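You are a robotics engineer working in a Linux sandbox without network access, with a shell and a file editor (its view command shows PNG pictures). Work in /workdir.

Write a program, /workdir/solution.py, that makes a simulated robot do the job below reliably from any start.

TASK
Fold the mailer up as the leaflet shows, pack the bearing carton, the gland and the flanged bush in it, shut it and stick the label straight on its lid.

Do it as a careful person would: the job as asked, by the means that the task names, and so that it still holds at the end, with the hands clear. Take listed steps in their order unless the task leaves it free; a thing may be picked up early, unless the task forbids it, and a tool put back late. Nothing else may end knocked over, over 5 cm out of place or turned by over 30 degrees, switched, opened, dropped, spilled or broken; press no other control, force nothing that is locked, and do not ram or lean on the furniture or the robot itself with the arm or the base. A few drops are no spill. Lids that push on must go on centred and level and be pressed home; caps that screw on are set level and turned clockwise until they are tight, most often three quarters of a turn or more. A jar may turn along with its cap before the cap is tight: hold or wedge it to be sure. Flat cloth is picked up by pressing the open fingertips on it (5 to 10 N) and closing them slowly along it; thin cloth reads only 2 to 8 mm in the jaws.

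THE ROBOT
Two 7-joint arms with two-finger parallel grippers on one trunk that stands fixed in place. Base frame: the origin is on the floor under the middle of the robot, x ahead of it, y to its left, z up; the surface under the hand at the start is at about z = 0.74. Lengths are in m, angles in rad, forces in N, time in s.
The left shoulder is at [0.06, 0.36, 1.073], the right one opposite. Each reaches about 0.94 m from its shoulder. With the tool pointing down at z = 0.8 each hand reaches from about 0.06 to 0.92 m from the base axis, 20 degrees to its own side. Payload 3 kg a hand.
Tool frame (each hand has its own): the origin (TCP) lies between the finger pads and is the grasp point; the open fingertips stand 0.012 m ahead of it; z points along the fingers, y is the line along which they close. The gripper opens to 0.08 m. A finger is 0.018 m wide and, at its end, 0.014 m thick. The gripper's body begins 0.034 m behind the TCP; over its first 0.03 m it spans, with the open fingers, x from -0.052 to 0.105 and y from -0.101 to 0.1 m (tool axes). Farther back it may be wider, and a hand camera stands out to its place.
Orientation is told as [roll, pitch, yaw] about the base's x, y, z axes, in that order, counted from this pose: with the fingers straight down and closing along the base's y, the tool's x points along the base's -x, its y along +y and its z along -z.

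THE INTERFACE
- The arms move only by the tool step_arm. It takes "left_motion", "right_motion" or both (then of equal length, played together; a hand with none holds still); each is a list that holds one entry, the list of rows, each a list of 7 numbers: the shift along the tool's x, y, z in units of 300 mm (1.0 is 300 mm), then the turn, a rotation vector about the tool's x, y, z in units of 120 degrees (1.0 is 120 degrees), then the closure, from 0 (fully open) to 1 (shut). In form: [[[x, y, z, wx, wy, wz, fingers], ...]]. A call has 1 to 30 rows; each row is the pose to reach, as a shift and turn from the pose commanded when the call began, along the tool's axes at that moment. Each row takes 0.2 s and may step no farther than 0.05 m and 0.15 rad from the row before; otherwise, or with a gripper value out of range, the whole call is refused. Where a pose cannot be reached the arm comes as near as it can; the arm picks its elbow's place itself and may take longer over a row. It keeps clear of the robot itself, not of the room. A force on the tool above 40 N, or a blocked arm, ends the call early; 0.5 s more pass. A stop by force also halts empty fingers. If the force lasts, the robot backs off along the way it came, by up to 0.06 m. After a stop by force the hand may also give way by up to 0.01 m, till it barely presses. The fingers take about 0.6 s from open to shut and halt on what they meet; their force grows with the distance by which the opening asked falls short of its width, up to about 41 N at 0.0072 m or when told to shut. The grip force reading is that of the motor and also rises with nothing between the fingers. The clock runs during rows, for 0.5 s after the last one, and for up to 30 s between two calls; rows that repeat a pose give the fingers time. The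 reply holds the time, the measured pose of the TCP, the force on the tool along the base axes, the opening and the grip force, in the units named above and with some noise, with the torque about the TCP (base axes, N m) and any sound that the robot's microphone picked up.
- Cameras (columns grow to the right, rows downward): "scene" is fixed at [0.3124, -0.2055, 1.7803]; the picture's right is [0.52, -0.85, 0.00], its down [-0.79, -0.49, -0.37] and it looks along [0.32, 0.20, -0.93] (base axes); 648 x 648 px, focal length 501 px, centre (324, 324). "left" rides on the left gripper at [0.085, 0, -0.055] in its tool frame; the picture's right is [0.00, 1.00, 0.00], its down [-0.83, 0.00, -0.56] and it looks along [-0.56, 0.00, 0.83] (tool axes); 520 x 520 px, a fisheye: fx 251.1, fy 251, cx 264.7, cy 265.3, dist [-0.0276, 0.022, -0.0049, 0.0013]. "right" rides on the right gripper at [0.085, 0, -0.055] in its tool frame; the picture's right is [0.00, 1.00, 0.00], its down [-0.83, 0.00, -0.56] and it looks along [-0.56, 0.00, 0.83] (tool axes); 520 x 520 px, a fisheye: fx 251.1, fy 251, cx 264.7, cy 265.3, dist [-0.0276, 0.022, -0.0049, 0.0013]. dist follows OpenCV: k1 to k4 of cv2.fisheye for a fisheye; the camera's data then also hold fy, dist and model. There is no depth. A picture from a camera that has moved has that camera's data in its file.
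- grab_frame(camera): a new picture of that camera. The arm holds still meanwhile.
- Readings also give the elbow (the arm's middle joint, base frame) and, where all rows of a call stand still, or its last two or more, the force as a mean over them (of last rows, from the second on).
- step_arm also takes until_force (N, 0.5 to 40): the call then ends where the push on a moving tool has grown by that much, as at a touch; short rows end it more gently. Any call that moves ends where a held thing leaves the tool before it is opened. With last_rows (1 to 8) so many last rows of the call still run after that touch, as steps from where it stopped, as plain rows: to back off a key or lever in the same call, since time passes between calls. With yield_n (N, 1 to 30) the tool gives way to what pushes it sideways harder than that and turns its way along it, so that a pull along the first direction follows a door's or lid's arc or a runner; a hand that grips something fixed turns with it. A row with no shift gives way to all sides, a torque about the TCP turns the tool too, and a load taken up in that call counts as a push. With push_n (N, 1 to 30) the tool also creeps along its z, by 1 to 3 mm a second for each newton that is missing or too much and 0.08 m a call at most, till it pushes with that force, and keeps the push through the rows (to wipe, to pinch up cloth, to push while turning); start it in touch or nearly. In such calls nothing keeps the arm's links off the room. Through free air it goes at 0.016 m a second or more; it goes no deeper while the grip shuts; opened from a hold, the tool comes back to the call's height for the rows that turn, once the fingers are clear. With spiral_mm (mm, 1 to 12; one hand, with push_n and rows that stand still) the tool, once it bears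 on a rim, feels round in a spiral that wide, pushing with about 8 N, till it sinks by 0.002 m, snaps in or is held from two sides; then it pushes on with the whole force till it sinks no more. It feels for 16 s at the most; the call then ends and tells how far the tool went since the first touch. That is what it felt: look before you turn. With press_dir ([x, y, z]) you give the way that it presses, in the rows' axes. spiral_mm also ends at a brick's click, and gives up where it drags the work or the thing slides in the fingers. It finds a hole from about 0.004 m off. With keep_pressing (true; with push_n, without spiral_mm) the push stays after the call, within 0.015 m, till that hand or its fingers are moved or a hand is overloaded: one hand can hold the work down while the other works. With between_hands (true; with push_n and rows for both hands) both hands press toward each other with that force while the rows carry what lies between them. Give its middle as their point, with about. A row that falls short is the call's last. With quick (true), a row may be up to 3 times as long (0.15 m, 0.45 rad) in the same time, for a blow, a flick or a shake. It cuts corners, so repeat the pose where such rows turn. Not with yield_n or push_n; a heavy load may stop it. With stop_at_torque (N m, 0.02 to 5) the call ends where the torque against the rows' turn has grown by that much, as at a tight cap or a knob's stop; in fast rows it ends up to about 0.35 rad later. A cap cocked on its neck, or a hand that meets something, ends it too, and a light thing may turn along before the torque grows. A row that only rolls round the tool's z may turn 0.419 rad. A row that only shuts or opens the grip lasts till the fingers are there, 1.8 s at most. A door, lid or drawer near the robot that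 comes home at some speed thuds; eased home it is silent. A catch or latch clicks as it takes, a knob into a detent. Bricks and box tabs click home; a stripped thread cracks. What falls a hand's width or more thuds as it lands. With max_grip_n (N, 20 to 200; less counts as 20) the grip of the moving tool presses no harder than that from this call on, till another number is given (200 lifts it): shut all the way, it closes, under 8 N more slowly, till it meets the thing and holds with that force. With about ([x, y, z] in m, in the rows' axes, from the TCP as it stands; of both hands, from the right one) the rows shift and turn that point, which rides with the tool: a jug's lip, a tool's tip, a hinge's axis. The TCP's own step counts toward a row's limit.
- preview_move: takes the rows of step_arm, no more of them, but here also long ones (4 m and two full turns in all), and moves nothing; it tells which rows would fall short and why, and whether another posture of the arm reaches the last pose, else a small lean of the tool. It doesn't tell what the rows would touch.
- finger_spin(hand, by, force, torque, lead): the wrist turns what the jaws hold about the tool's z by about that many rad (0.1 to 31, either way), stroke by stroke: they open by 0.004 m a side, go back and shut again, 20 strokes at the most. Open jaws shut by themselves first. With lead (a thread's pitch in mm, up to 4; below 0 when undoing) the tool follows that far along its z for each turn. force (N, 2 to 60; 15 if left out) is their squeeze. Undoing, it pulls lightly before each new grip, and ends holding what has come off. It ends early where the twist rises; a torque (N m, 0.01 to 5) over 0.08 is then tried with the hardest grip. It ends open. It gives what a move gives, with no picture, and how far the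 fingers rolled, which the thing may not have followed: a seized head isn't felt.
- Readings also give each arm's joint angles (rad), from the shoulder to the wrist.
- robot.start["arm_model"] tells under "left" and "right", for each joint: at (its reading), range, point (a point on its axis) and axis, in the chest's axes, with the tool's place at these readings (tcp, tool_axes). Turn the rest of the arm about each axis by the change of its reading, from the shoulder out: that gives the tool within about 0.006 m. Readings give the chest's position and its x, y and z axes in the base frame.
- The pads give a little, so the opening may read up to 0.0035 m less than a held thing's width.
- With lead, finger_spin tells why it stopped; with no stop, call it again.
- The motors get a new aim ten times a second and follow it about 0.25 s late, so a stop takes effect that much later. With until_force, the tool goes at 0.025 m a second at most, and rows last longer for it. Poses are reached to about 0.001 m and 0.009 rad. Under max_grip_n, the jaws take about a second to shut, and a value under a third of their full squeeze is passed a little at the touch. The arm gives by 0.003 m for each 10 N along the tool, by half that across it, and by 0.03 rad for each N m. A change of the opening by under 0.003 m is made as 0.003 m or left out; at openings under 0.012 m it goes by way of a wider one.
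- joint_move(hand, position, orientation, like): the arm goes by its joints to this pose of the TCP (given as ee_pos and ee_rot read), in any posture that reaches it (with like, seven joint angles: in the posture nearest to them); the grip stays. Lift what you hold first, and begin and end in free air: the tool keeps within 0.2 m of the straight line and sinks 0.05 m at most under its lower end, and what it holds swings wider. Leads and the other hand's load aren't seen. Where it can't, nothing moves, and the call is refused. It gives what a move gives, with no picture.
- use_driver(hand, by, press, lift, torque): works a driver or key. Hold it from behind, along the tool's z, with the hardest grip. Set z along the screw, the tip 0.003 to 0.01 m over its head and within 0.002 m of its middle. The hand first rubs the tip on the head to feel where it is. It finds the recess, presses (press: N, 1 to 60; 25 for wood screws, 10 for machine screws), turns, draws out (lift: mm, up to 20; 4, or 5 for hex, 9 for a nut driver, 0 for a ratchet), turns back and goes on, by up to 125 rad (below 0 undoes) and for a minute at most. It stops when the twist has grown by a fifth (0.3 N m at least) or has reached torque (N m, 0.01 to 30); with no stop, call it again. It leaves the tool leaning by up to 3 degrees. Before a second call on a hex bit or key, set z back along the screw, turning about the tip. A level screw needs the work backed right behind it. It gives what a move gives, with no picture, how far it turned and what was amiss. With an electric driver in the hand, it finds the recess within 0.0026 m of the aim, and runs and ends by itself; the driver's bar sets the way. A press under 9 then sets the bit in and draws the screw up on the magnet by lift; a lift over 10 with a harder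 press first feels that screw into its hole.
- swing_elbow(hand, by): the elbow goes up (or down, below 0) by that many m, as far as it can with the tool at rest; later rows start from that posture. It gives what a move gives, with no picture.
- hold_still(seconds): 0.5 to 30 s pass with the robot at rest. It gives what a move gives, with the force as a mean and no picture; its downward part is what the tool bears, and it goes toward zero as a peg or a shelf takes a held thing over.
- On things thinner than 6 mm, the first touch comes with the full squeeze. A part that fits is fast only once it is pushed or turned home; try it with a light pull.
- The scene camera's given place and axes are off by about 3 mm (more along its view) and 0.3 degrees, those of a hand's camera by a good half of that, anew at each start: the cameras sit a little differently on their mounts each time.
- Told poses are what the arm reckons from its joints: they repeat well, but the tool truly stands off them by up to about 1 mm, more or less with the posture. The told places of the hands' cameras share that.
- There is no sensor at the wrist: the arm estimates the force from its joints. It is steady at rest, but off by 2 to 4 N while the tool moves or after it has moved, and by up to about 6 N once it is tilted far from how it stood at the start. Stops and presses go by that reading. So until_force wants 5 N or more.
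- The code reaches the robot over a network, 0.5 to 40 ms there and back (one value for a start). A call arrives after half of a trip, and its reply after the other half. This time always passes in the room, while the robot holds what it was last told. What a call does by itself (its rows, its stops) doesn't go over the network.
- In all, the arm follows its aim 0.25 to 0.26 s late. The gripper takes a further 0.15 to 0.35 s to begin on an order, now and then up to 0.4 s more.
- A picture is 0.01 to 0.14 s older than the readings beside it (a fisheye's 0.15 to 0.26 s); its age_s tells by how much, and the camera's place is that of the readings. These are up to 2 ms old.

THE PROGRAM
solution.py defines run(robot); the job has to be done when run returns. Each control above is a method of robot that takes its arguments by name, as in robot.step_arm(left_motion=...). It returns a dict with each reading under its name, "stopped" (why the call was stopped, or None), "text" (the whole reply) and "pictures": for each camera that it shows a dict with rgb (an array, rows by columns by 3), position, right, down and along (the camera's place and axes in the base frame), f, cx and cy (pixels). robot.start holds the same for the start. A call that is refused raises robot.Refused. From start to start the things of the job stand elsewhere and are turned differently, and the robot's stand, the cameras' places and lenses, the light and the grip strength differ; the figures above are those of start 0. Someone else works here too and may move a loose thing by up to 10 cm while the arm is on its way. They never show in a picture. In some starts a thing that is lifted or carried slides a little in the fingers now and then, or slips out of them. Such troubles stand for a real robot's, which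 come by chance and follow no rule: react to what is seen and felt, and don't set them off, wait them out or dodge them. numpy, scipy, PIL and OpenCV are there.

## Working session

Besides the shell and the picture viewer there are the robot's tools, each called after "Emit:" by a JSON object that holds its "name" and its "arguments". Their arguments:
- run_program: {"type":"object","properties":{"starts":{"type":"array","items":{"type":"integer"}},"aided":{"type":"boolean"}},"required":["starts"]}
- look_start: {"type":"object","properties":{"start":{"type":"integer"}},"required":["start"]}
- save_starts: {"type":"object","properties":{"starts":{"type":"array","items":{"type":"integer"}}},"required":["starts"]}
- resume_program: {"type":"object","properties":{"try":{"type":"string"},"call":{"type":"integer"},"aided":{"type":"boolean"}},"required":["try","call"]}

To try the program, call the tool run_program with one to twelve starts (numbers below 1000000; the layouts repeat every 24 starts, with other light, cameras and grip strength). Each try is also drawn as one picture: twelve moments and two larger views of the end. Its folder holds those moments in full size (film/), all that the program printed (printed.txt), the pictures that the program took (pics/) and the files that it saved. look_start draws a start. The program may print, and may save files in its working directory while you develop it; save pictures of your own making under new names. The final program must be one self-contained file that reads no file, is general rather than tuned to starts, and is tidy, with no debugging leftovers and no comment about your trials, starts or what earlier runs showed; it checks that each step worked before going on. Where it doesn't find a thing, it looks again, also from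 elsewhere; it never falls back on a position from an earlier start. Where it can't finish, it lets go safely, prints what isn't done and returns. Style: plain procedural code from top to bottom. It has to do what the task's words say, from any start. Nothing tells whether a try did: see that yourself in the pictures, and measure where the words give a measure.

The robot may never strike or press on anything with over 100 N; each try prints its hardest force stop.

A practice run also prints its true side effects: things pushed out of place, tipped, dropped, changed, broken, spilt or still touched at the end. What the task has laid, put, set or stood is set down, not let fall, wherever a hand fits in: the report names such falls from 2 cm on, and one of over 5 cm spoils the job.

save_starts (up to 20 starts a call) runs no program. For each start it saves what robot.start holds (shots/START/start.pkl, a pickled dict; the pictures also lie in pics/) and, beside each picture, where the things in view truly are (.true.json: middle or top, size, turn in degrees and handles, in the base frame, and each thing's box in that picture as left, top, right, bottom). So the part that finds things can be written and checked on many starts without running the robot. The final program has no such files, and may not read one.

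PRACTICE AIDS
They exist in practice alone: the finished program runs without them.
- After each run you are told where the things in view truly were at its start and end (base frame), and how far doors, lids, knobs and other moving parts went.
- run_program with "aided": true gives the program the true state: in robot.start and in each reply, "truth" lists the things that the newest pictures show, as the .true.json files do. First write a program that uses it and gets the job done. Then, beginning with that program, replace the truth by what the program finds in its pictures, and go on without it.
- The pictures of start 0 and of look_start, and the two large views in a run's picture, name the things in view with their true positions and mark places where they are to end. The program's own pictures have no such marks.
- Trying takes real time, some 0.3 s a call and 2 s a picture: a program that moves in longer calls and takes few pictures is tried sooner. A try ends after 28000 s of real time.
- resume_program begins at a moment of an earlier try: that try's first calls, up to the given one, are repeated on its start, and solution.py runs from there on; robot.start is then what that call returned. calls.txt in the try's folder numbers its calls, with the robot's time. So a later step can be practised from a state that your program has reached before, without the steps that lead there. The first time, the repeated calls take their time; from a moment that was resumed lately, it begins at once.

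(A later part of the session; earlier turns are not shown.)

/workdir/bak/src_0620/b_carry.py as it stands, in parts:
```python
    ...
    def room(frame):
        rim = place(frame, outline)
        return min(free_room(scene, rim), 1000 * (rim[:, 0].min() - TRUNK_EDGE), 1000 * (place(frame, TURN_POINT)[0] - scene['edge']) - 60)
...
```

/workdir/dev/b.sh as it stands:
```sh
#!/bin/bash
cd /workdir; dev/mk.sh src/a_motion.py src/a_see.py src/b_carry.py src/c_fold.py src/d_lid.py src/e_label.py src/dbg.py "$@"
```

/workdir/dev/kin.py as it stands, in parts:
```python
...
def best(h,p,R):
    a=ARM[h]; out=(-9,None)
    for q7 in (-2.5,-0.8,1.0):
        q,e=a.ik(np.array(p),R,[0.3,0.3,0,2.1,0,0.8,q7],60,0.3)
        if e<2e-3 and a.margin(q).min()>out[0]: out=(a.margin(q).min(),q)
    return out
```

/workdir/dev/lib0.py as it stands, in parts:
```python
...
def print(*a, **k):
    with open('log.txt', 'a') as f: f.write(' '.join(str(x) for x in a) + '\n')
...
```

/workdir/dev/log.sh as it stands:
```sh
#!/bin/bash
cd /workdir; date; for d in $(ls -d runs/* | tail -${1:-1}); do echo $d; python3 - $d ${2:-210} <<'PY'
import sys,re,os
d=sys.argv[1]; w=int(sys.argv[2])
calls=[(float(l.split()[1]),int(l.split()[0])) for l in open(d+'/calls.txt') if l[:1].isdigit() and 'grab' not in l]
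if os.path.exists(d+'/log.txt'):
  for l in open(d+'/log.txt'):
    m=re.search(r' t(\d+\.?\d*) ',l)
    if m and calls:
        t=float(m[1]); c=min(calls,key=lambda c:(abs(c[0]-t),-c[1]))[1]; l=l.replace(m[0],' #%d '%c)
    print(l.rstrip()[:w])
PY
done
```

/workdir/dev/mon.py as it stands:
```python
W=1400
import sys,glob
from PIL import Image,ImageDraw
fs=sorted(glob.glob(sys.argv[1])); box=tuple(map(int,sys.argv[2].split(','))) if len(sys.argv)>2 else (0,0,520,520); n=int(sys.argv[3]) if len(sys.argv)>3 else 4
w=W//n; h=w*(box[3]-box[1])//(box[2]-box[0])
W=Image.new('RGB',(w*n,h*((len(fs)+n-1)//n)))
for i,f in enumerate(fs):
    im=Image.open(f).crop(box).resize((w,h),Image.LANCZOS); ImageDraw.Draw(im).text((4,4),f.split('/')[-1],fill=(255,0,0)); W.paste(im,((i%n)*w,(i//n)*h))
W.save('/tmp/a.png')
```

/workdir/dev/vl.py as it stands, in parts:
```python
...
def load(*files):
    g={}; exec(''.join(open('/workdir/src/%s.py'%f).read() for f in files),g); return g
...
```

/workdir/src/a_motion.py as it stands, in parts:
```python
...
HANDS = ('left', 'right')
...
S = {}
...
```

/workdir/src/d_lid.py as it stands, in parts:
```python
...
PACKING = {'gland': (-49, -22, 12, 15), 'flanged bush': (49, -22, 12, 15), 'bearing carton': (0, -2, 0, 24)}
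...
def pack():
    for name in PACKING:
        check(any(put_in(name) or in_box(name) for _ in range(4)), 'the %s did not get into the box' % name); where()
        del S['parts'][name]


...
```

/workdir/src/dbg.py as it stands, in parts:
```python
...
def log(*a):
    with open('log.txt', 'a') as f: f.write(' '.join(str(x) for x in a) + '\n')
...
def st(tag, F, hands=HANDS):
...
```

View /workdir/runs/149_start132/film.png

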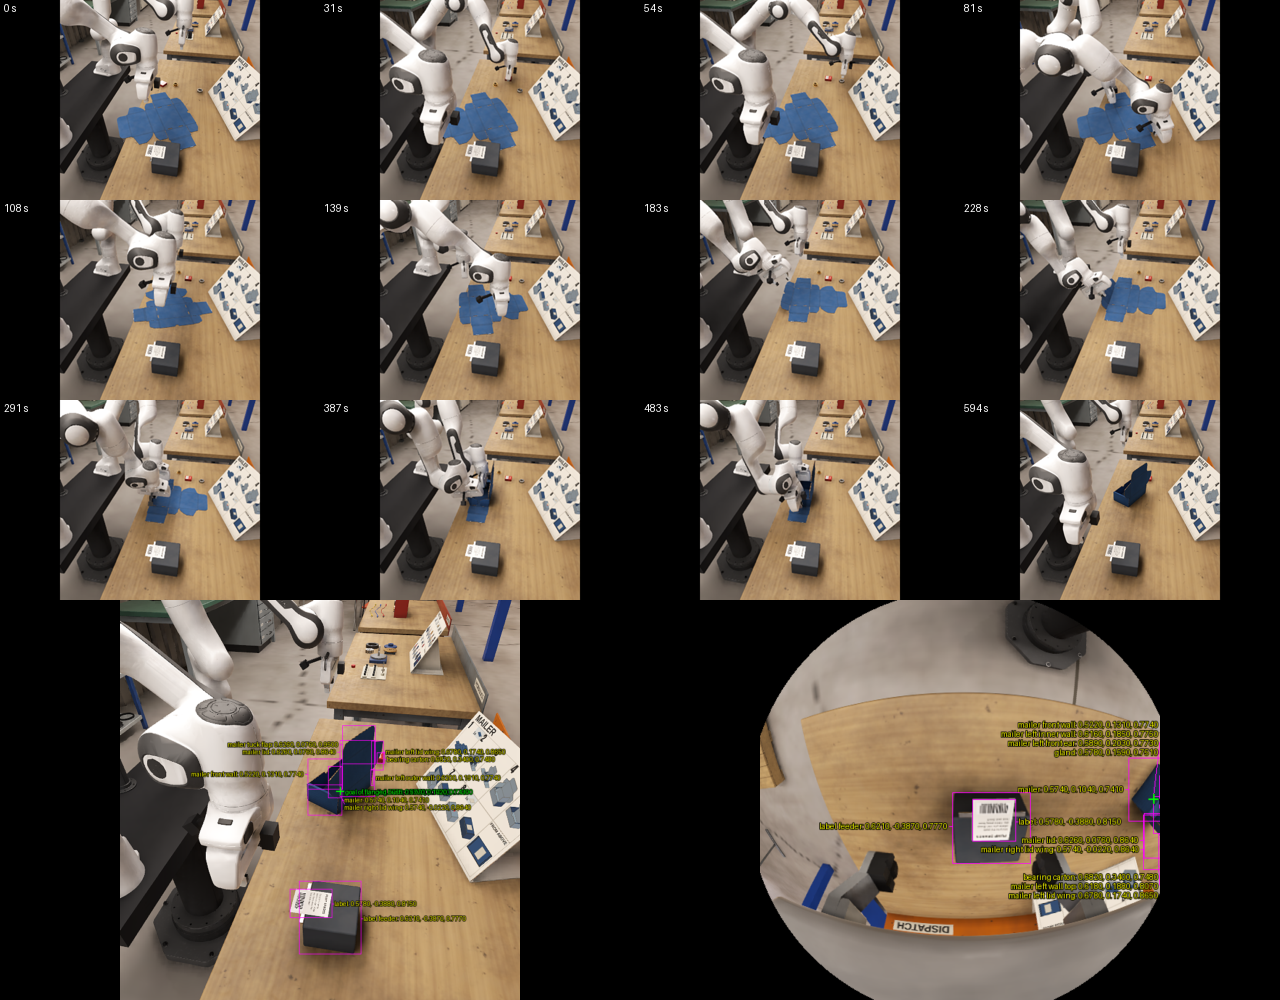

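```bash
cd /workdir && sed -n '/^PART_WIDTH/,/^def bring_to_edge/p' src/b_carry.py | head -120; grep -n "^PART_\|^GRASP" src/*.py; tail -22 runs/149_start119/calls.txt | tr '\n' ';'; echo; tail -32 runs/149_start132/calls.txt | tr '\n' ';'; ls runs/149_start132/pics | tail -12 | tr '\n' ' '; ls runs/149_start119/pics | tail -12 | tr '\n' ' '
```

```text
PART_WIDTH = {'bearing carton': 50, 'gland': 36, 'flanged bush': 38}
PART_PERIOD = {'bearing carton': 90, 'gland': 60, 'flanged bush': 30}
GRASP_HEIGHT = 7.0
HAND_BODY = np.array([*product((-25, 25), (-101, -50, 0, 50, 101), [0]), *product((-55, 70, 110), (-22, 22), [0])])   # the camera is toward +x
UPRIGHT_REACH = 0.782
SLIDE_HEIGHT = 1.4
CORNERS = list(product((1, -1), ('front', 'back', 'notch'), (0, 90, 180, 270)))     # the side, the corner and the camera's heading
OPPOSITE_CORNERS = [(i, j) for (i, a), (j, b) in product(enumerate(CORNERS), repeat=2)
                    if a[0] != b[0] and {a[1], b[1]} in ({'front', 'back'}, {'notch'})]


def edge_frame():
    """Where the front wall stands out over the table's edge, as far as the robot's stand leaves room for a finger."""
    return S['edge'] + 0.1235 - np.clip(S['edge'] - TRUNK_EDGE - 0.02, 0.008, 0.018), 0.09, -90.0


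def at_edge(frame, goal):
    """Whether a finger fits between the table's edge and the robot's stand under the front wall."""
    x = place(frame, (PINCH_X, -123.5, 0))[0]
    return max(TRUNK_EDGE + 0.018, S['edge'] - 0.03) < x < S['edge'] - 0.007 and apart(frame, goal) < 25


def work_frame():
    """Where the blank is folded: front wall toward the robot, clear of the leaflet, with room for a hand beside the feeder."""
    hand_room = [(x, y, 0) for x in (260, 310, 360) for y in range(-140, 141, 35)]

    def cost(spot):
        room = free_room(place(spot, np.vstack([OUTLINE, hand_room])))
        return 20 * max(0, 16 - room) + 5000 * max(0, max(0.45, S['edge'] + 0.115) - spot[0]) + 1000 * abs(spot[0] - 0.48) + 700 * spot[1]
    return min([(x, y, -90.0) for x in np.arange(0.34, 0.64, 0.005) for y in np.arange(0.09, 0.28, 0.01)], key=cost)


def frames_between(a, b):
    """Frames from a (left out) to b, in short steps, turning about the blank's middle."""
    p, q = place(a, TURN_POINT), place(b, TURN_POINT)
    count = int(max(1, np.ceil(np.linalg.norm(q - p) / 0.015), np.ceil(abs(b[2] - a[2]) / 4)))
    return [about_middle(p + t * (q - p), a[2] + t * (b[2] - a[2])) for t in np.arange(1, count + 1) / count]


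def near(frame, other):
    """The frame, with its yaw counted within half a turn of the other's."""
    return frame[0], frame[1], other[2] + wrap(frame[2] - other[2])


def way_to_work(frame):
    """Sideways first, and then away from the robot, so as to pass the leaflet."""
    beside = near((frame[0], *S['work'][1:]), frame)
    return frames_between(frame, beside) + frames_between(beside, near(S['work'], frame))


def about_middle(middle, yaw):
    return (*(middle[:2] - (turn(UP, yaw) @ TURN_POINT)[:2] / 1000), yaw)


def on_table(frame, overhang):
    """The frame, moved back so that the blank overhangs the table's edge by no more than that: a whole flap would droop and catch."""
    return (frame[0] + max(0, S['edge'] - overhang - place(frame, OUTLINE)[:, 0].min()), *frame[1:])


def corner_point(side, corner, camera, play_mm):
    """The shut fingertips in an inside corner of the blank: beside the front ear or the back ear, or in the notch beside the lid."""
    wide, deep = (HALF_FINGER, THICK_FINGER) if camera % 180 == 0 else (THICK_FINGER, HALF_FINGER)
    x, y = {'front': (150.2 + wide + play_mm, -59 - deep - play_mm), 'back': (150.2 + wide + play_mm, 59 + deep + play_mm),
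            'notch': (93.5 + 2 * deep + wide + 2 * play_mm, 120 + deep + play_mm)}[corner]
    return np.array([side * x, y, 0])


def corner_pose(frame, hand, corner, play_mm=1.0, z=0.0):
    """A hand in a corner, leaning toward its shoulder where it would not reach that far upright."""
    point = corner_point(*corner, play_mm)
    reach, azimuth = from_shoulder(hand, place(frame, point))
    askew = wrap(azimuth - frame[2], 90)
    out, lean = azimuth + 180 - frame[2] - askew, np.clip((reach - UPRIGHT_REACH) / 0.0031 / cos(askew), 0, 23)
    low_edge = sin(lean) * (HALF_FINGER * abs(cos(out - corner[2])) + THICK_FINGER * abs(sin(out - corner[2])))
    return tip_pose(frame, point + UP * (z + low_edge), corner[2], out, lean)


def strokes_of(way):
    """Cuts a way into strokes (frames, the hands' opposite corners), each as long as one hold allows, and tells how awkward they are."""
    hands = np.array([[corner_point(*corner, 4), *(corner_point(*corner, 8) + HAND_BODY @ turn(UP, corner[2]).T)] for corner in CORNERS])
    points = np.array([place(frame, hands) for frame in way])
    tips, roomy = points[:, :, 0].T, S['room'][map_cells(points)].min(axis=2).T > 11
    yaws = np.array([[frame[2] + camera + 180 for frame in way] for *_, camera in CORNERS])
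    picks = dict(zip(HANDS, np.array(OPPOSITE_CORNERS).T))
    strains, elbow_room = 0, 0
    for hand, own in picks.items():
        reach, azimuth = from_shoulder(hand, tips)
        possible = roomy & (np.abs(wrap(yaws - yaw_middle(hand, tips))) < 145) & (reach > 0.325) & (reach < UPRIGHT_REACH + 0.05)
        strains += np.where(possible, np.abs(wrap(yaws)) / 900 + 60 * np.maximum(0, reach - UPRIGHT_REACH), np.inf)[own]
        other = picks[OTHER[hand]]
        elbow_room = np.maximum(elbow_room, reach[other] * sin(azimuth[other] - azimuth[own]) * SIDE[hand])
    strains += np.where(elbow_room > 0.13, 30 * np.maximum(0, 0.2 - elbow_room), np.inf)
    strokes, cost, at = [], 0.0, 0
    while at < len(way) - 1:
        totals = np.cumsum(strains[:, at:], axis=1)
        count = np.isfinite(totals).sum(axis=1).max()
        if count < 2:
            return strokes, np.inf
        best = totals[:, count - 1].argmin()
        strokes.append((way[at:at + count], {hand: CORNERS[own[best]] for hand, own in picks.items()}))
        cost, at = cost + 6 + totals[best, count - 1], at + count - 1
    return strokes, cost


def ways_between(start, goal):
    """Ways that slide, turn and slide the blank to the goal, each with how far it lets the blank overhang."""
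    twist = wrap(goal[2] - start[2])
    if apart(start, goal) < 45:
        return [([start] + frames_between(start, near(goal, start)), 0)]
    twists, ways = [twist, twist - np.copysign(360, twist)][:1 + (abs(twist) > 140)], []
    for twist, overhang, aside, share in product(twists, (0, 0.016, 0.032), (-0.18, -0.13, -0.08, -0.04, 0, 0.04, 0.08), (0, 0.3, 0.6)):
        spot, end = place(goal, TURN_POINT) + (0, aside, 0), (*goal[:2], start[2] + twist)
        stops = [start] + [on_table(frame, overhang) for frame in (about_middle(spot, start[2] + share * twist), about_middle(spot, end[2]), end)]
        way = [start] + [on_table(frame, overhang) for a, b in zip(stops, stops[1:]) for frame in frames_between(a, b)]
        way = [start] + [frame for a, b in zip(way, way[1:] + [end]) for frame in (frames_between(a, b) if apart(a, b) > 32 else [b])]
        ways.append((way, overhang))
    return ways


def plan_slide(start, goal):
src/a_see.py:209:PART_HEIGHT = {'bearing carton': 10, 'gland': 13, 'flanged bush': 18}     # mm, of what marks a part in a picture
src/a_see.py:210:PART_CORNERS = {'bearing carton': 4, 'gland': 6, 'flanged bush': 0}
src/b_carry.py:7:PART_RADIUS = {'bearing carton': 36, 'gland': 21, 'flanged bush': 19}
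src/b_carry.py:8:PART_WIDTH = {'bearing carton': 50, 'gland': 36, 'flanged bush': 38}
src/b_carry.py:9:PART_PERIOD = {'bearing carton': 90, 'gland': 60, 'flanged bush': 30}
src/b_carry.py:10:GRASP_HEIGHT = 7.0
259 479.3 s step_arm;260 481.4 s step_arm;261 482.9 s step_arm;262 484.6 s step_arm;263 485.6 s hold_still;264 485.6 s grab_frame;265 487.3 s step_arm;266 488.9 s step_arm;267 492.4 s step_arm;268 493.4 s hold_still;269 493.4 s grab_frame;270 495.6 s step_arm;271 497.8 s step_arm;272 498.8 s hold_still;273 498.8 s grab_frame;274 500.3 s step_arm;275 501.3 s step_arm;276 502.4 s step_arm;277 506.3 s step_arm;278 509.2 s step_arm;279 512.2 s step_arm;280 513.3 s step_arm;
313 546.2 s hold_still;314 546.2 s grab_frame;315 547.7 s step_arm;316 549.0 s step_arm;317 550.7 s step_arm;318 552.8 s step_arm;319 555.0 s step_arm;320 557.1 s step_arm;321 558.1 s hold_still;322 558.1 s grab_frame;323 559.9 s step_arm;324 561.4 s step_arm;325 564.8 s step_arm;326 565.8 s hold_still;327 565.8 s grab_frame;328 568.3 s step_arm;329 569.9 s step_arm;330 570.6 s step_arm;331 571.7 s hold_still;332 571.7 s grab_frame;333 573.3 s step_arm;334 575.4 s step_arm;335 576.1 s step_arm;336 578.9 s step_arm;337 579.9 s hold_still;338 579.9 s grab_frame;339 582.8 s step_arm;340 584.3 s step_arm;341 585.1 s step_arm;342 587.5 s step_arm;343 590.2 s step_arm;344 594.1 s step_arm;354_right.json 354_right.png 358_right.json 358_right.png 366_left.json 366_left.png 372_right.json 372_right.png 377_right.json 377_right.png 383_left.json 383_left.png 287_left.json 287_left.png 293_right.json 293_right.png 297_right.json 297_right.png 305_left.json 305_left.png 311_right.json 311_right.png 315_right.json 315_right.png 
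```

```bash
cd /workdir && sed -n '/^def plan_slide/,$p' src/b_carry.py; python3 - <<'E'
import json,glob
for d in ('149_start119','149_start132'):
    print(d)
    for f in sorted(glob.glob('runs/%s/pics/*.json'%d))[-11:]:
        j=json.load(open(f)); print(' ',f.split('/')[-1],[round(x,3) for x in j['position']],[round(x,2) for x in j['right']])
E
python3 dev/mon.py 'runs/149_start1[13][92]/pics/[23][0-9][0-9]_left.png' 0,0,520,520 6
```

```text
def plan_slide(start, goal):
    """The strokes along that way to the goal which keeps best clear and in reach."""
    plans = []
    for way, overhang in ways_between(start, goal):
        room = np.array([free_room(place(frame, OUTLINE)) for frame in way])
        tight = np.maximum(0, np.minimum(16, room[0] + 3 * np.arange(len(way))) - room)
        strokes, cost = strokes_of(way)
        plans.append((cost + (tight ** 2).sum() / 5 + 200 * overhang + 30 * max(0, max(frame[1] for frame in way) - goal[1]), strokes))
    cost, strokes = min(plans, key=lambda plan: plan[0]); log('plan %.1f' % cost, [len(frames) for frames, _ in strokes])
    check(np.isfinite(cost), 'the hands have no room to slide the mailer')
    return strokes


def slide_stroke(way, hold):
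    """Takes the blank along a way, caged by the hands' fingertips, unless it has moved or a fingertip comes down on it."""
    def poses(frames, play_mm, z=SLIDE_HEIGHT):
        return {hand: [corner_pose(frame, hand, hold[hand], play_mm, z) for frame in frames] for hand in HANDS}
    travel_both({hand: corner_pose(way[0], hand, hold[hand], 9, 110) for hand in HANDS}); log('hold', hold, len(way))
    if has_moved(*HANDS):
        return
    travel_both({hand: corner_pose(way[0], hand, hold[hand], 9, 40) for hand in HANDS}, 120)
    stop = play(poses(way[:1], 9, 8), 8) or play(poses(way[:1], 9, 1), 3)
    if not stop and all(measured(hand)[0][2] - S['aim'][hand][0][2] < 0.0012 for hand in HANDS):
        st('down', way[0]); stop = play(poses(way[:1], 1), 3) or play(poses(way[1:], 1), 8, 2.5); st('slid', way[-1])
        S['frame'] = min(way, key=lambda frame: sum(np.linalg.norm(corner_pose(frame, hand, hold[hand])[0] - measured(hand)[0]) for hand in HANDS))
        if not stop:
            play(poses(way[-1:], 5), 3)
    move_both({hand: [raised(S['aim'][hand], 60)] for hand in HANDS})
    travel_both({hand: (*look_pose(square_to_robot(S['frame']), hand)[:2], 0) for hand in HANDS}, 130)
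    see_mailer(HANDS)


# ---------------------------------------------------------------- the parts

def part_pose(position, z, grasp, gap):
    camera, lean = grasp
    return tip_pose((position[0], position[1], 0), (0, 0, z), camera, camera + 180, lean, gap=gap)


def choose_grasp(name):
    """The heading of the hand's camera, and the lean that a part near the left shoulder calls for."""
    part = S['parts'][name]
    reach, azimuth = from_shoulder('left', part)

    def lean(camera):
        return max(0, 0.335 - reach) / 0.0036 / max(0.1, cos(camera - azimuth - 180))

    def cost(camera):
        fingers = [part[:2] + heading(camera + side)[:2] * 0.048 for side in (90, -90)]
        near = min([1000 * np.linalg.norm(finger - other[:2]) - PART_RADIUS[key]
                    for finger in fingers for key, other in S['parts'].items() if key != name] + [16])
        return abs(wrap(camera - azimuth - 180)) / 20 + max(0, lean(camera) - 30) - near - min(10, free_room(place((*part[:2], camera), HAND_BODY))) / 2
    camera = min((part[2] + turns for turns in range(0, 360, PART_PERIOD[name])), key=cost)
    return camera, min(38, lean(camera))


def holds_part(name):
    return 20 < opening('left') < PART_WIDTH[name] + 8


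def pick_part(name):
    """Takes a part from the table with the left hand, after a last look at it. Returns the grasp."""
    for _ in range(6):
        part, grasp = S['parts'][name], choose_grasp(name)
        travel('left', part_pose(part, 65, grasp, 80), 100)
        seen = see_part(name, take_pictures('left'))
        twist = wrap(seen[2] - part[2], PART_PERIOD[name])
        if np.hypot(seen[0] - part[0], seen[1] - part[1]) > 0.012 or abs(twist) > 12:
            continue
        grasp = (grasp[0] + twist, grasp[1])
        travel('left', part_pose(seen, 26, grasp, 80), 30)
        if not play({'left': [part_pose(seen, GRASP_HEIGHT, grasp, 80)]}, step=4):
            grip('left', 0, 3, max_grip_n=20); st('gripped ' + name, S['frame'], ['left'])
            if holds_part(name):
                return grasp
            let_go('left', 80)
        move('left', raised(S['aim']['left'], 55))
    raise Trouble('the %s could not be taken' % name)


def parking_spot(way, name):
    """None if the part is out of the blank's way and in easy reach, else the nearest free spot that is."""
    cage = [(x, y, 0) for x in (-175, 175) for y in (-90, 90, 140)]
    hand_room = [(x, y, 0) for x in (-260, -300, -340) for y in (-25, 15)] + [(-215, 85, 0), (-260, 85, 0)]
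    swept = np.vstack([place(frame, np.vstack([OUTLINE, cage])) for frame in way] + [place(way[-1], hand_room)])[:, :2]

    def clear(spot, margin):
        return (spot[1] > way[-1][1] + 0.22 and from_shoulder('left', spot)[0] > 0.316 + margin / 1000
                and 1000 * np.linalg.norm(swept - spot, axis=1).min() > PART_RADIUS[name] + margin)
    here = np.array(S['parts'][name][:2])
    if clear(here, 20):
        return None
    spots = [np.array([x, y]) for x in np.arange(S['edge'] + 0.06, 0.82, 0.02) for y in np.arange(0.3, 0.64, 0.02)]
    spots = [spot for spot in spots if free_room(spot) > 50 and free_room(spot + (0.06, 0)) > 50 and from_shoulder('left', spot)[0] < 0.76
             and all(np.linalg.norm(spot - other[:2]) > 0.085 for key, other in S['parts'].items() if key != name) and clear(spot, 34)]
    if not spots:
        raise Trouble('no free spot for the %s' % name)
    return min(spots, key=lambda spot: np.linalg.norm(spot - here))


def park_part(name, spot):
    before = pick_part(name)
    S['parts'][name] = (*spot, 0.0)
    grasp = (from_shoulder('left', spot)[1] + 180, before[1])
    travel('left', part_pose(spot, GRASP_HEIGHT + 10, grasp, 0), 42)
    if holds_part(name):
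        play({'left': [part_pose(spot, GRASP_HEIGHT + 0.3, grasp, 0)]}, step=2.5); st('parked ' + name, S['frame'], ['left'])
    let_go('left', 80)
    move('left', raised(S['aim']['left'], 60))
    see_part(name, take_pictures('left'))


def clear_the_way(strokes):
    """Puts aside the parts that lie in the blank's way."""
    way = [frame for frames, _ in strokes for frame in frames]
    way += way_to_work(way[-1])
    for _ in range(9):
        spots = [(name, spot) for name in PART_HEIGHT for spot in [parking_spot(way, name)] if spot is not None]
        if not spots:
            return
        travel('right', rest_pose('right'), 200)
        park_part(*spots[0])
    raise Trouble('the parts could not be put aside')


def bring_to_edge():
    """Slides the blank till its front wall overhangs the table's edge."""
    goal, lag = edge_frame(), 0.002; log('edge %.3f' % S['edge'], 'work', np.round(S['work'], 3), 'from', np.round(S['frame'], 3))
    for _ in range(10):
        strokes = plan_slide(S['frame'], (goal[0] - lag, *goal[1:]))
        clear_the_way(strokes)
        for way, hold in strokes:
            if at_edge(S['frame'], goal) or apart(S['frame'], way[0]) > 20:
                break
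            slide_stroke([near(S['frame'], way[0])] + way[1:], hold)
        if at_edge(S['frame'], goal):
            return
        if apart(S['frame'], goal) < 15:
            lag += (place(S['frame'], (PINCH_X, -123.5, 0)) - place(goal, (PINCH_X, -123.5, 0)))[0]
    raise Trouble('the mailer did not come to the edge')
149_start119
  218_left.json [0.375, 0.3, 1.027] [0.02, 1.0, -0.0]
  232_left.json [0.375, 0.3, 1.027] [0.02, 1.0, -0.0]
  256_right.json [0.371, -0.061, 1.027] [0.01, 1.0, 0.0]
  268_right.json [0.373, -0.062, 1.027] [0.01, 1.0, -0.0]
  280_right.json [0.372, -0.062, 1.027] [0.01, 1.0, -0.0]
  287_left.json [0.378, 0.397, 0.873] [-0.98, 0.18, -0.0]
  293_right.json [0.372, -0.122, 1.027] [0.01, 1.0, -0.0]
  297_right.json [0.372, -0.122, 1.027] [0.01, 1.0, -0.0]
  305_left.json [0.467, 0.42, 0.872] [-0.0, 1.0, -0.0]
  311_right.json [0.371, -0.122, 1.027] [0.01, 1.0, -0.0]
  315_right.json [0.371, -0.122, 1.027] [0.01, 1.0, -0.0]
149_start132
  294_left.json [0.414, 0.263, 1.028] [-0.01, 1.0, -0.0]
  317_right.json [0.421, -0.096, 1.028] [-0.02, 1.0, -0.0]
  329_right.json [0.422, -0.095, 1.028] [-0.02, 1.0, 0.0]
  341_right.json [0.423, -0.096, 1.028] [-0.02, 1.0, 0.0]
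  348_left.json [0.698, 0.327, 0.872] [0.06, 1.0, -0.0]
  354_right.json [0.425, -0.156, 1.028] [-0.02, 1.0, 0.0]
  358_right.json [0.425, -0.156, 1.028] [-0.02, 1.0, 0.0]
  366_left.json [0.517, 0.421, 0.871] [-0.0, 1.0, -0.0]
  372_right.json [0.364, -0.057, 1.028] [0.47, 0.88, -0.0]
  377_right.json [0.364, -0.057, 1.028] [0.47, 0.88, -0.0]
  383_left.json [0.517, 0.157, 1.048] [0.47, 0.88, -0.0]
```

```bash
cd /workdir && cat >> src/dbg.py <<'E'
def borrow(run, todo, **extra):
    f=open('/workdir/runs/%s/aims.pkl'%run,'rb'); best=None
    while best is None or best.get('todo')!=todo: best=pickle.load(f)[2]
    aim=S['aim']; S.update(best); S['aim']=aim; S['unsure']=set(HANDS); S['mount']={h:np.zeros(6) for h in HANDS}
    S['room']=np.load('/workdir/runs/%s/room.npy'%run).astype(np.float32); np.save('room.npy',S['room'].astype(np.float16)); S.update(extra)
E
cat > src/t1.py <<'E'
def stand_clear(): pass
STOP_AT=2
def recall():
    borrow('127_start95',3,frame=(0.484,0.118,-90.6),work=(0.485,0.12,-90.0),parts={'flanged bush':(0.552,0.42,0),'bearing carton':(0.631,0.339,178.0)})
def FIRST():
    del PACKING['gland']; log(S['last']['left_joint angles'],S['last']['right_joint angles']); st('go',S['frame']); pack()
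E
dev/b.sh src/t1.py; sed -n 248,262p runs/149_start119/calls.txt | tr '\n' ';'
```

```text
248 464.0 s step_arm;249 465.5 s step_arm;250 468.6 s step_arm;251 469.6 s hold_still;252 469.7 s grab_frame;253 473.1 s step_arm;254 474.0 s step_arm;255 475.0 s hold_still;256 475.0 s grab_frame;257 476.4 s step_arm;258 477.8 s step_arm;259 479.3 s step_arm;260 481.4 s step_arm;261 482.9 s step_arm;262 484.6 s step_arm;
```

Emit:
{"name": "resume_program", "arguments": {"try": "149_start119", "call": 260, "aided": true}}

```text
start 119: the program ran to its end; ended at 504 s after 20 calls; force stops 0; side effects: sp bush is still touched; picture: runs/150_start119/film.png
truly, at the start (base frame, m): mailer middle [0.43, -0.171, 0.741], turned -68.0 degrees; bearing carton middle [0.467, 0.119, 0.748], turned 156.0 degrees; mailer inside top [0.433, -0.17, 0.743], turned -68.0 degrees; gland middle [0.359, 0.158, 0.748], turned -62.0 degrees; flanged bush middle [0.305, 0.226, 0.749], turned -11.0 degrees; label middle [0.496, -0.522, 0.815], turned -87.0 degrees; mailer right back ear middle [0.559, -0.249, 0.741], turned to 0.0 degrees (shut 90.0, open 0.0); mailer right inner wall middle [0.507, -0.358, 0.741], turned to 0.0 degrees (shut 90.0, open 0.0); mailer right wall top middle [0.493, -0.326, 0.741], turned to 0.0 degrees (shut 90.0, open 0.0); mailer right lid wing middle [0.64, -0.204, 0.741], turned to 0.0 degrees (shut 90.0, open 0.0); mailer right outer wall middle [0.48, -0.292, 0.741], turned to -0.0 degrees (shut 90.0, open 0.0); mailer left lid wing middle [0.555, 0.001, 0.741], turned to 0.0 degrees (shut 90.0, open 0.0); label feeder middle [0.539, -0.52, 0.777], turned -87.0 degrees; mailer left back ear middle [0.467, -0.025, 0.741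], turned to 0.0 degrees (shut 90.0, open 0.0); mailer back wall middle [0.514, -0.136, 0.741], turned to -0.0 degrees (shut 90.0, open 0.0); mailer right front ear middle [0.393, -0.318, 0.741], turned to -0.0 degrees (shut 90.0, open 0.0)
truly, at the end (base frame, m): mailer middle [0.484, 0.118, 0.741], turned -91.0 degrees; bearing carton middle [0.631, 0.339, 0.748], turned 178.0 degrees; gland middle [0.461, 0.166, 0.751], turned -91.0 degrees; flanged bush middle [0.462, 0.066, 0.826], turned 24.0 degrees; label middle [0.496, -0.522, 0.815], turned -87.0 degrees; mailer right wall top middle [0.482, 0.022, 0.807], turned to 89.0 degrees (shut 90.0, open 0.0); mailer right outer wall middle [0.482, 0.019, 0.774], turned to 89.6 degrees (shut 90.0, open 0.0); mailer front wall middle [0.424, 0.119, 0.774], turned to 89.1 degrees (shut 90.0, open 0.0); mailer lid middle [0.543, 0.117, 0.864], turned to 0.1 degrees (shut 90.0, open 0.0); mailer right lid wing middle [0.541, 0.006, 0.864], turned to 1.3 degrees (shut 90.0, open 0.0); mailer back wall middle [0.543, 0.117, 0.774], turned to 89.9 degrees (shut 90.0, open 0.0); mailer tuck flap middle [0.543, 0.117, 0.95], turned to 0.0 degrees (shut 90.0, open 0.0); mailer left wall top middle [0.485, 0.213, 0.807], turned to 89.2 degrees (shut 90.0, open 0.0); mailer left inner wall middle [0.485, 0.209, 0.775], turned to 90.2 degrees (shut 90.0, open 0.0); mailer left outer wall middle [0.485, 0.216, 0.774], turned to 89.6 degrees (shut 90.0, open 0.0); mailer left lid wing middle [0.545, 0.228, 0.865], turned to -0.2 degrees (shut 90.0, open 0.0)
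truly, parts that move: mailer right back ear turns from 90 (shut) to 0 (open) degrees: 0 at the start, 0 to 172 on the way, 89.5 at the end; mailer right inner wall turns from 90 (shut) to 0 (open) degrees: 0 at the start, -0.1 to 110.9 on the way, 90.4 at the end; mailer right wall top turns from 90 (shut) to 0 (open) degrees: 0 at the start, -0.1 to 98.3 on the way, 89 at the end; mailer right lid wing turns from 90 (shut) to 0 (open) degrees: 0 at the start, 0 to 1.4 on the way, 1.3 at the end; mailer right outer wall turns from 90 (shut) to 0 (open) degrees: -0 at the start, -0 to 90.4 on the way, 89.6 at the end; mailer left lid wing turns from 90 (shut) to 0 (open) degrees: 0 at the start, -0.2 to 1.4 on the way, -0.2 at the end; mailer left back ear turns from 90 (shut) to 0 (open) degrees: 0 at the start, 0 to 172 on the way, 89.5 at the end; mailer back wall turns from 90 (shut) to 0 (open) degrees: -0 at the start, -0 to 92.3 on the way, 89.9 at the end
Stopped, as it found no way there; nothing moved. Not done: first, shutting the lid, sticking the label on.
```

```bash
cd /workdir && dev/log.sh 1 330
```

```text
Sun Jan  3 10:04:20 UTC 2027
runs/150_start119
[-2.065, -0.374, 2.115, 2.527, 0.679, 0.52, -0.548] [0.408, -0.11, 0.131, 2.478, 0.016, 0.773, 0.539]
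go #260 L(-263.4 21.1 101.8) F(1 -2 1) g42.8 R(242.0 -24.1 231.6) F(-0 -1 -0) g79.9 M(0.4 -0.4 -0.3)
v01 flanged bush 1.13 [0.553 0.42  0.   ] err(1.2 1.4 0) tilt 0
gripped flanged bush #269 L(-302.5 65.9 19.3) F(0 -2 2) g27.5 M(0.4 -0.4 -0.3)
v02 r #270 fit 1 err(1.5 0.5 0.0) moved 1.3
v03 r #274 fit 66 err(1.7 0.3 -0.1) moved 1.9
v04 r #274 fit 66 err(1.5 0.3 -0.1) moved 1.9
STOP out of reach ['ar as the arm can: row 2 (row 2: the arm would meet the other arm; short by 0.004 m and 0.0 rad)'] [[-1.634, -0.433, 2.307, 2.391, 1.037, 0.548, -0.199], [0.417, -0.138, 0.15, 2.414, 0.031, 0.869, 0.548]]
STOP out of reach ['ar as the arm can: row 2 (row 2: the arm would meet the other arm; short by 0.014 m and 0.0 rad)'] [[-1.634, -0.433, 2.307, 2.391, 1.037, 0.548, -0.201], [0.417, -0.138, 0.148, 2.414, 0.033, 0.869, 0.546]]
POSTURE right
TROUBLE it found no way there; nothing moved
trouble #278 L(47.9 -19.8 96.0) F(0 -1 3) g27.5 R(223.1 -23.5 363.6) F(-0 0 -2) g79.9 M(-1.7 -0.3 -0.1)
```

```bash
cd /workdir && python3 dev/mon.py 'runs/149_start119/pics/[23][019][157]_right.png' 0,0,520,520 3; grep -n -A32 "^def misfit" src/a_see.py | cut -c1-190; grep -n -A28 "^def sorted_picture" src/a_see.py | cut -c1-190
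```

```text
194:def misfit(pictures, frame, angles):
195-    """The share of the mailer's picture in which the table shows instead, or card where the table should."""
196-    wrong = right = 0
197-    for picture in pictures:
198-        mask = covered(picture['blue'], mailer_faces(picture, frame, angles))
199-        flat = covered(picture['blue'], mailer_faces(picture, frame, {}))
200-        wrong += (picture['table'] & (cv2.erode(mask, WINDOW) > 0)).sum() + (picture['blue'] & (flat > cv2.dilate(mask, WINDOW))).sum()
201-        right += (picture['blue'] & (mask > 0)).sum()
202-    return (wrong + 30) / (wrong + right + 30)
203-
204-
205-# ---------------------------------------------------------------- seeing the table, the parts and the label
206-
207-MAP_CELL = 2.0      # mm
208-MAP = np.stack(np.meshgrid(np.arange(0.1, 1.1, MAP_CELL / 1000), np.arange(-0.8, 0.8, MAP_CELL / 1000), [TABLE], indexing='ij'), -1)[:, :, 0]
209-PART_HEIGHT = {'bearing carton': 10, 'gland': 13, 'flanged bush': 18}     # mm, of what marks a part in a picture
210-PART_CORNERS = {'bearing carton': 4, 'gland': 6, 'flanged bush': 0}
211-FEEDER_TOP = 75.3
212-FEEDER_SIDE = (0.57, -0.42, -90.0)      # the middle of the table's right half
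213-FEEDER_OUTLINE = dense([(-60, -17), (-30, -42), (30, -42), (60, -17), (60, 101), (-60, 101)], 200)
214-LABEL_OUTLINE = dense([(-30, -40), (30, -40), (30, 40), (-30, 40)], 4)
215-
216-
217-def map_cells(positions):
218-    cells = np.clip(np.round((positions[..., :2] - MAP[0, 0, :2]) * 1000 / MAP_CELL).astype(int), 0, np.array(MAP.shape[:2]) - 1)
219-    return cells[..., 0], cells[..., 1]
220-
221-
222-def paint(image, positions, value):
223-    cv2.fillConvexPoly(image, cv2.convexHull(np.column_stack(map_cells(positions)[::-1]).astype(np.int32)), value)
224-
225-
226-def map_table(pictures, frame, label):
9:def sorted_picture(hand, picture):
10-    """The picture with its pixels sorted by colour. The table's wood sets the white balance.
11-
12-    Only broad wood counts as table, since the card's cut edges have the same colour.
13-    """
14-    red, green, blue = cv2.split(cv2.GaussianBlur(picture['rgb'].astype(np.float32), (0, 0), 0.7))
15-    rows, columns = np.indices(red.shape) - np.array([picture['cy'], picture['cx']])[:, None, None]
16-    usable = (np.hypot(rows, columns) < 272) & (rows < 168 - 0.0011 * columns ** 2)
17-    tint, flush = (blue - red) / (blue + red + 12), (red - green) / (red + green + 12)
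18-    light = (red + green + blue) / 3
19-    brown = usable & (tint < -0.15) & (tint > -0.42) & (flush < 0.2) & (light > 50)
20-    tint, flush, light = tint - np.median(tint[brown]) - 0.28, flush - np.median(flush[brown]) + 0.1, light / np.median(light[brown])
21-    grey, wood = usable & (np.abs(tint) < 0.15), usable & (np.abs(tint + 0.29) < 0.12) & (flush < 0.2)
22-    return dict(picture, hand=hand, yellow=-tint - flush - 0.18, light=light, blueness=blue - red, blue=usable & (tint > 0.22),
23-                wood=wood, table=cv2.morphologyEx(np.uint8(wood), cv2.MORPH_OPEN, WINDOW) > 0,
24-                white=grey & (light > 1.25), dark=grey & (light < 0.85))
25-
26-
27-def take_pictures(*hands):
28-    note(S['robot'].hold_still(seconds=0.5))
29-    return [sorted_picture(hand, note(S['robot'].grab_frame(camera=hand))['pictures'][hand]) for hand in hands]
30-
31-
32-def project(picture, positions, mount=None):
33-    """The pixels of positions in a fisheye picture."""
34-    mount = S['mount'][picture['hand']] if mount is None else mount
35-    axes = np.array([picture['right'], picture['down'], picture['along']])
36-    seen = ((positions - picture['position']) @ axes.T - mount[:3] / 1000) @ turn(mount[3:], 1)
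37-    aside = np.hypot(seen[..., 0], seen[..., 1]) + 1e-9
```

View /tmp/a.png

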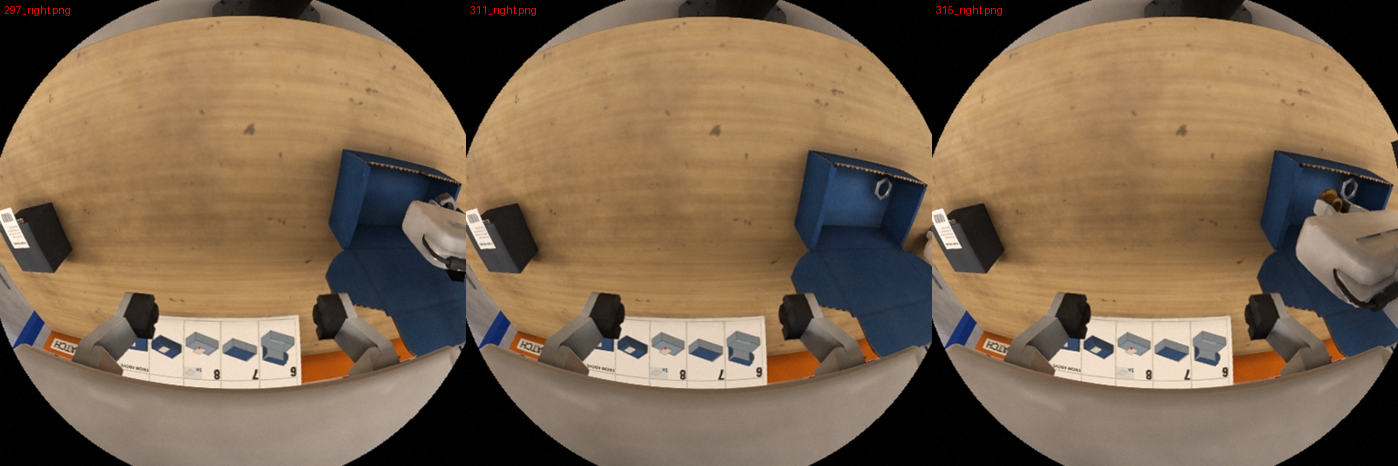

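```bash
cd /workdir && sed -n 37,192p src/a_see.py | cut -c1-175; cat dev/vl.py
```

```text
    aside = np.hypot(seen[..., 0], seen[..., 1]) + 1e-9
    angle = np.minimum(np.arctan2(aside, seen[..., 2]), 1.6)
    bent = angle * np.polyval([*picture['dist'][::-1], 1], angle ** 2)
    return seen[..., :2] * (bent / aside)[..., None] * (picture['f'], picture['fy']) + (picture['cx'], picture['cy'])


def sample(image, pixels):
    """An image's values at a two-dimensional array of pixels."""
    return cv2.remap(np.asarray(image, np.float32), np.asarray(pixels, np.float32), None, cv2.INTER_LINEAR)


def covered(image, faces):
    mask = np.zeros(image.shape, np.uint8)
    for face in faces:
        cv2.fillPoly(mask, [np.round(face * 8).astype(np.int32)], 1, shift=3)
    return mask


def edge_image(signal, inside, outside):
    """An image that falls through zero where the inside colour gives way to the outside one."""
    near = cv2.dilate(inside.astype(np.uint8), WINDOW) & cv2.dilate(outside.astype(np.uint8), WINDOW)
    return np.where(near, signal - (cv2.dilate(signal, WINDOW) + cv2.erode(signal, WINDOW)) / 2, np.nan)


def edge_offsets(edges, faces, reach):
    """For the points round some faces: the way out, and how many pixels that way the edge is seen (inf where it is not)."""
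    points = np.vstack(faces)
    tangents = np.vstack([(np.roll(face, -1, 0) - np.roll(face, 1, 0)) * np.copysign(1, cv2.contourArea(face.astype(np.float32), True))
                          for face in faces])
    normals = tangents[:, ::-1] * (1, -1) / (np.linalg.norm(tangents, axis=1, keepdims=True) + 1e-9)
    steps = np.arange(-reach, reach + 0.1, 0.5)
    profile = sample(edges, points[:, None] + steps[:, None] * normals[:, None])
    on_rim = sample(covered(edges, faces), points[:, None] + np.array([[2.5], [5]]) * normals[:, None]).max(axis=1) < 0.3
    falling = (profile[:, :-1] > 0) & (profile[:, 1:] < 0) & on_rim[:, None]
    crossings = np.where(falling, steps[:-1] + 0.5 * profile[:, :-1] / np.maximum(-np.diff(profile), 1e-9), np.inf)
    return normals, crossings[np.arange(len(points)), np.abs(crossings).argmin(axis=1)]


def fit_edges(edge_images, draw, guess, spread, reaches=(14, 10, 7, 5, 4, 3, 3)):
    """The values, near the guess, for which the faces that `draw` gives for each picture end at that picture's edges."""
    def points(change):
        return np.vstack([np.vstack(faces) for faces in draw(guess + change * spread)])
    change = np.zeros(len(guess))
    for reach in reaches:
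        found = [edge_offsets(*entry, reach) for entry in zip(edge_images, draw(guess + change * spread))]
        normals, offsets = (np.concatenate(part) for part in zip(*found))
        seen, now = np.isfinite(offsets), points(change)
        slopes = np.column_stack([((points(change + step) - now) * normals).sum(axis=1)[seen] * 100 for step in np.eye(len(guess)) / 100])
        weights = 0.4 / (1 + (4 * offsets[seen] / reach) ** 2)
        change += np.linalg.solve(slopes.T * weights @ slopes + np.eye(len(guess)), slopes.T * weights @ offsets[seen] - change)
    return guess + change * spread


def best_frame(pictures, points, votes, around, reach, turns, stride):
    """The frame, within `reach` m and `turns` degrees of another, in which the pixels of some points get the most votes."""
    step = np.array([stride, stride, 10])
    span = np.ceil([reach, reach, turns] / step)
    for _ in range(3):
        xs, ys, yaws = (middle + size * np.arange(-count, count + 1) for middle, size, count in zip(around, step, span))
        shifts = np.array([(x, y, 0) for x in xs for y in ys])
        tally = np.array([sum(votes(picture, project(picture, shifts[:, None] + place((0, 0, yaw), points))) for picture in pictures)
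                          for yaw in yaws])
        yaw, shift = np.unravel_index(tally.argmax(), tally.shape)
        around, step, span = (*shifts[shift, :2], yaws[yaw]), step / 3, (3, 3, 3)
    return around


# ---------------------------------------------------------------- seeing the mailer

MID = 1.5           # mm, half the card's thickness
# Each panel of the flat blank: the panel that it hangs on, and its corners (mm), counter-clockwise from its crease.
MIDDLE_PANELS = {
    'floor': (None, [(-98.3, -59), (98.3, -59), (98.3, 59), (-98.3, 59)]),
    'front wall': ('floor', [(95, -59), (-95, -59), (-95, -123.5), (-11, -123.5), (-7, -114), (7, -114), (11, -123.5), (95, -123.5)]),
    'back wall': ('floor', [(-95, 59), (95, 59), (95, 124.1), (-95, 124.1)]),
    'lid': ('back wall', [(-87, 124.1), (87, 124.1), (87, 238.7), (-87, 238.7)]),
    'tuck': ('lid', [(-82.5, 238.7), (82.5, 238.7), (82.5, 279), (77, 291.5), (64, 297), (-64, 297), (-77, 291.5), (-82.5, 279)])}
SIDE_PANELS = {
    'front ear': ('front wall', [(94.9, -61), (94.9, -120), (125, -120), (149.5, -106), (149.5, -61)]),
    'back ear': ('back wall', [(94.9, 120), (94.9, 61), (149.5, 61), (149.5, 106), (125, 120)]),
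    'outer wall': ('floor', [(98.3, 59.5), (98.3, -59.5), (163.3, -59.5), (163.3, 59.5)]),
    'wall top': ('outer wall', [(163.3, 55.5), (163.3, -55.5), (170, -55.5), (170, 55.5)]),
    'inner wall': ('wall top', [(170, 55.5), (170, -55.5), (232.5, -52.5), (232.5, 52.5)]),
    'wing': ('lid', [(87, 232), (87, 127), (105, 133), (120, 146), (142, 175), (142, 211.5)])}


def dense(polygon, spacing):
    corners = np.asarray(polygon, float)
    rim = np.vstack([np.linspace(a, b, max(1, int(np.ceil(np.linalg.norm(b - a) / spacing))), endpoint=False)
                     for a, b in zip(corners, np.roll(corners, -1, axis=0))])
    return np.column_stack([rim, np.zeros(len(rim))])


def all_panels():
    """For each panel: the one that it hangs on, a point of its crease, the crease's direction and the panel's rim."""
    outlines = dict(MIDDLE_PANELS)
    for hand in HANDS:
        for name, (parent, corners) in SIDE_PANELS.items():
            own = corners if hand == 'right' else [(-x, y) for x, y in corners[1::-1] + corners[:1:-1]]
            outlines[hand + ' ' + name] = (parent if parent in MIDDLE_PANELS else hand + ' ' + parent, own)
    rims = {name: (parent, dense(corners, 6) + UP * MID) for name, (parent, corners) in outlines.items()}
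    return {name: (parent, rim[0], (rim[1] - rim[0]) / np.linalg.norm(rim[1] - rim[0]), rim) for name, (parent, rim) in rims.items()}


PANELS = all_panels()
OUTLINE = np.vstack([rim for *_, rim in PANELS.values()])[::4]


def folded(angles):
    """Each panel's rim and normal in the mailer's frame, for the angles of the creases that are not flat."""
    poses = {None: (np.eye(3), np.zeros(3))}
    for name, (parent, pivot, axis, _) in PANELS.items():
        rotation, shift = poses[parent]
        fold = turn(axis, angles[name]) if name in angles else np.eye(3)
        poses[name] = (rotation @ fold, shift + rotation @ (pivot - fold @ pivot))
    return [(rim @ poses[name][0].T + poses[name][1], poses[name][0][:, 2]) for name, (*_, rim) in PANELS.items()]


def mailer_faces(picture, frame, angles, mount=None):
    """The panels' faces that are turned to the camera, in pixels."""
    eye = local(frame, picture['position'])
    faces = [rim + normal * MID * np.clip((eye - rim[0]) @ normal / 10, -1, 1) for rim, normal in folded(angles)]
    return np.split(project(picture, place(frame, np.vstack(faces)), mount), np.cumsum([len(face) for face in faces[:-1]]))


def card_edges(pictures):
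    return [edge_image(picture['blueness'], cv2.dilate(np.uint8(picture['blue']), WINDOW, iterations=2), picture['table']) for picture in pictures]


def search_mailer(pictures, angles, around, reach, turns):
    """The frame in which the mailer's shape covers the most card and the least table."""
    faces = [rim[::4] for rim, _ in folded(angles)]
    ends = np.cumsum([len(face) for face in faces[:-1]])

    def votes(picture, candidates):
        image = cv2.resize(np.float32(2.0 * picture['blue'] - picture['wood']), None, fx=0.25, fy=0.25, interpolation=cv2.INTER_AREA)
        return np.array([np.vdot(image, covered(image, np.split(pixels / 4 - 0.375, ends))) for pixels in candidates])
    return best_frame(pictures, np.vstack(faces), votes, around, reach, turns, 0.03)


def fit_mailer(pictures, frame, angles):
    """The mailer's frame and the angles of its folded creases."""
    def draw(values):
        return [mailer_faces(picture, values[:3], dict(zip(angles, values[3:]))) for picture in pictures]
    values = fit_edges(card_edges(pictures), draw, np.array([*frame, *angles.values()], float), np.array([0.01, 0.01, 4] + [3] * len(angles)))
    return tuple(values[:3]), dict(zip(angles, values[3:]))


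def fit_cameras(pictures, frame):
    """Finds how the hands' cameras really sit, from views of the flat blank. Returns its frame."""
    def draw(values):
        return [mailer_faces(picture, values[:3], {}, values[3:].reshape(2, 6)[HANDS.index(picture['hand'])]) for picture in pictures]
    values = fit_edges(card_edges(pictures), draw, np.r_[frame, np.zeros(12)], np.r_[0.01, 0.01, 4, MOUNT_SPREAD, MOUNT_SPREAD])
    S['mount'] = dict(zip(HANDS, values[3:].reshape(2, 6)))
    return tuple(values[:3])

import sys,pickle,glob,json,time,numpy as np,cv2
from PIL import Image
def load(*files):
    g={}; exec(''.join(open('/workdir/src/%s.py'%f).read() for f in files),g); return g
G=load('a_motion','a_see','b_carry','c_fold','d_lid','e_label','dbg'); globals().update({k:v for k,v in G.items() if k[0]!='_' and k not in('run',)})
def reset(): S['mount']={h:np.zeros(6) for h in HANDS}
def getpic(path,hand=None):
    pic,last=pickle.load(open(path,'rb')); S['last']=last
    return sorted_picture(hand or ('left' if 'left' in path else 'right'),pic)
def overlay(p,faces=(),classes=False,k=1):
    im=p['rgb'].copy()
    if classes:
        for n,c in (('blue',(0,0,255)),('wood',(0,160,0)),('white',(255,0,255)),('dark',(255,255,0))): im[p[n]]=(im[p[n]]*.5+np.array(c)*.5)
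    im=cv2.resize(im,None,fx=k,fy=k,interpolation=cv2.INTER_CUBIC)
    for f in faces: cv2.polylines(im,[np.round(((f+.5)*k-.5)*8).astype(np.int32)],True,(255,0,0),1,cv2.LINE_AA,3)
    return im
def sheet(ims,cols,out='/workdir/dev/m.png'):
    ims=list(ims)+[np.zeros_like(ims[0])]*(-len(ims)%cols)
    Image.fromarray(np.vstack([np.hstack(ims[i:i+cols]) for i in range(0,len(ims),cols)])).save(out)
def err(F,T): return np.round([*local(T,[*F[:2],0])[:2],wrap(F[2]-T[2])],2)
def shot(s,c):
    st_=pickle.load(open('/workdir/shots/%d/start.pkl'%s,'rb')); T={}
    for k in ('scene','left','right'):
        for t in json.load(open('/workdir/shots/%d/pics/000_%s.true.json'%(s,k)))['things']: T[t['name']]=t
    S['last']={'truth':list(T.values())}
    return sorted_picture(c,st_['pictures'][c]),T
def crop(p,c,half,res,img=None):
    g=np.arange(-half,half,res)/1000; X,Y=np.meshgrid(g,-g); P=np.stack([X+c[0],Y+c[1],0*X+c[2]],-1)
    return sample(p['rgb'] if img is None else img,project(p,P))
def getv(path):
    raw,last,keep,extra=pickle.load(open(glob.glob('/workdir/runs/'+path+'*.pkl')[0],'rb')); S.update(keep); S['last']=last
    return [sorted_picture(p['hand'],p) for p in raw],extra
```

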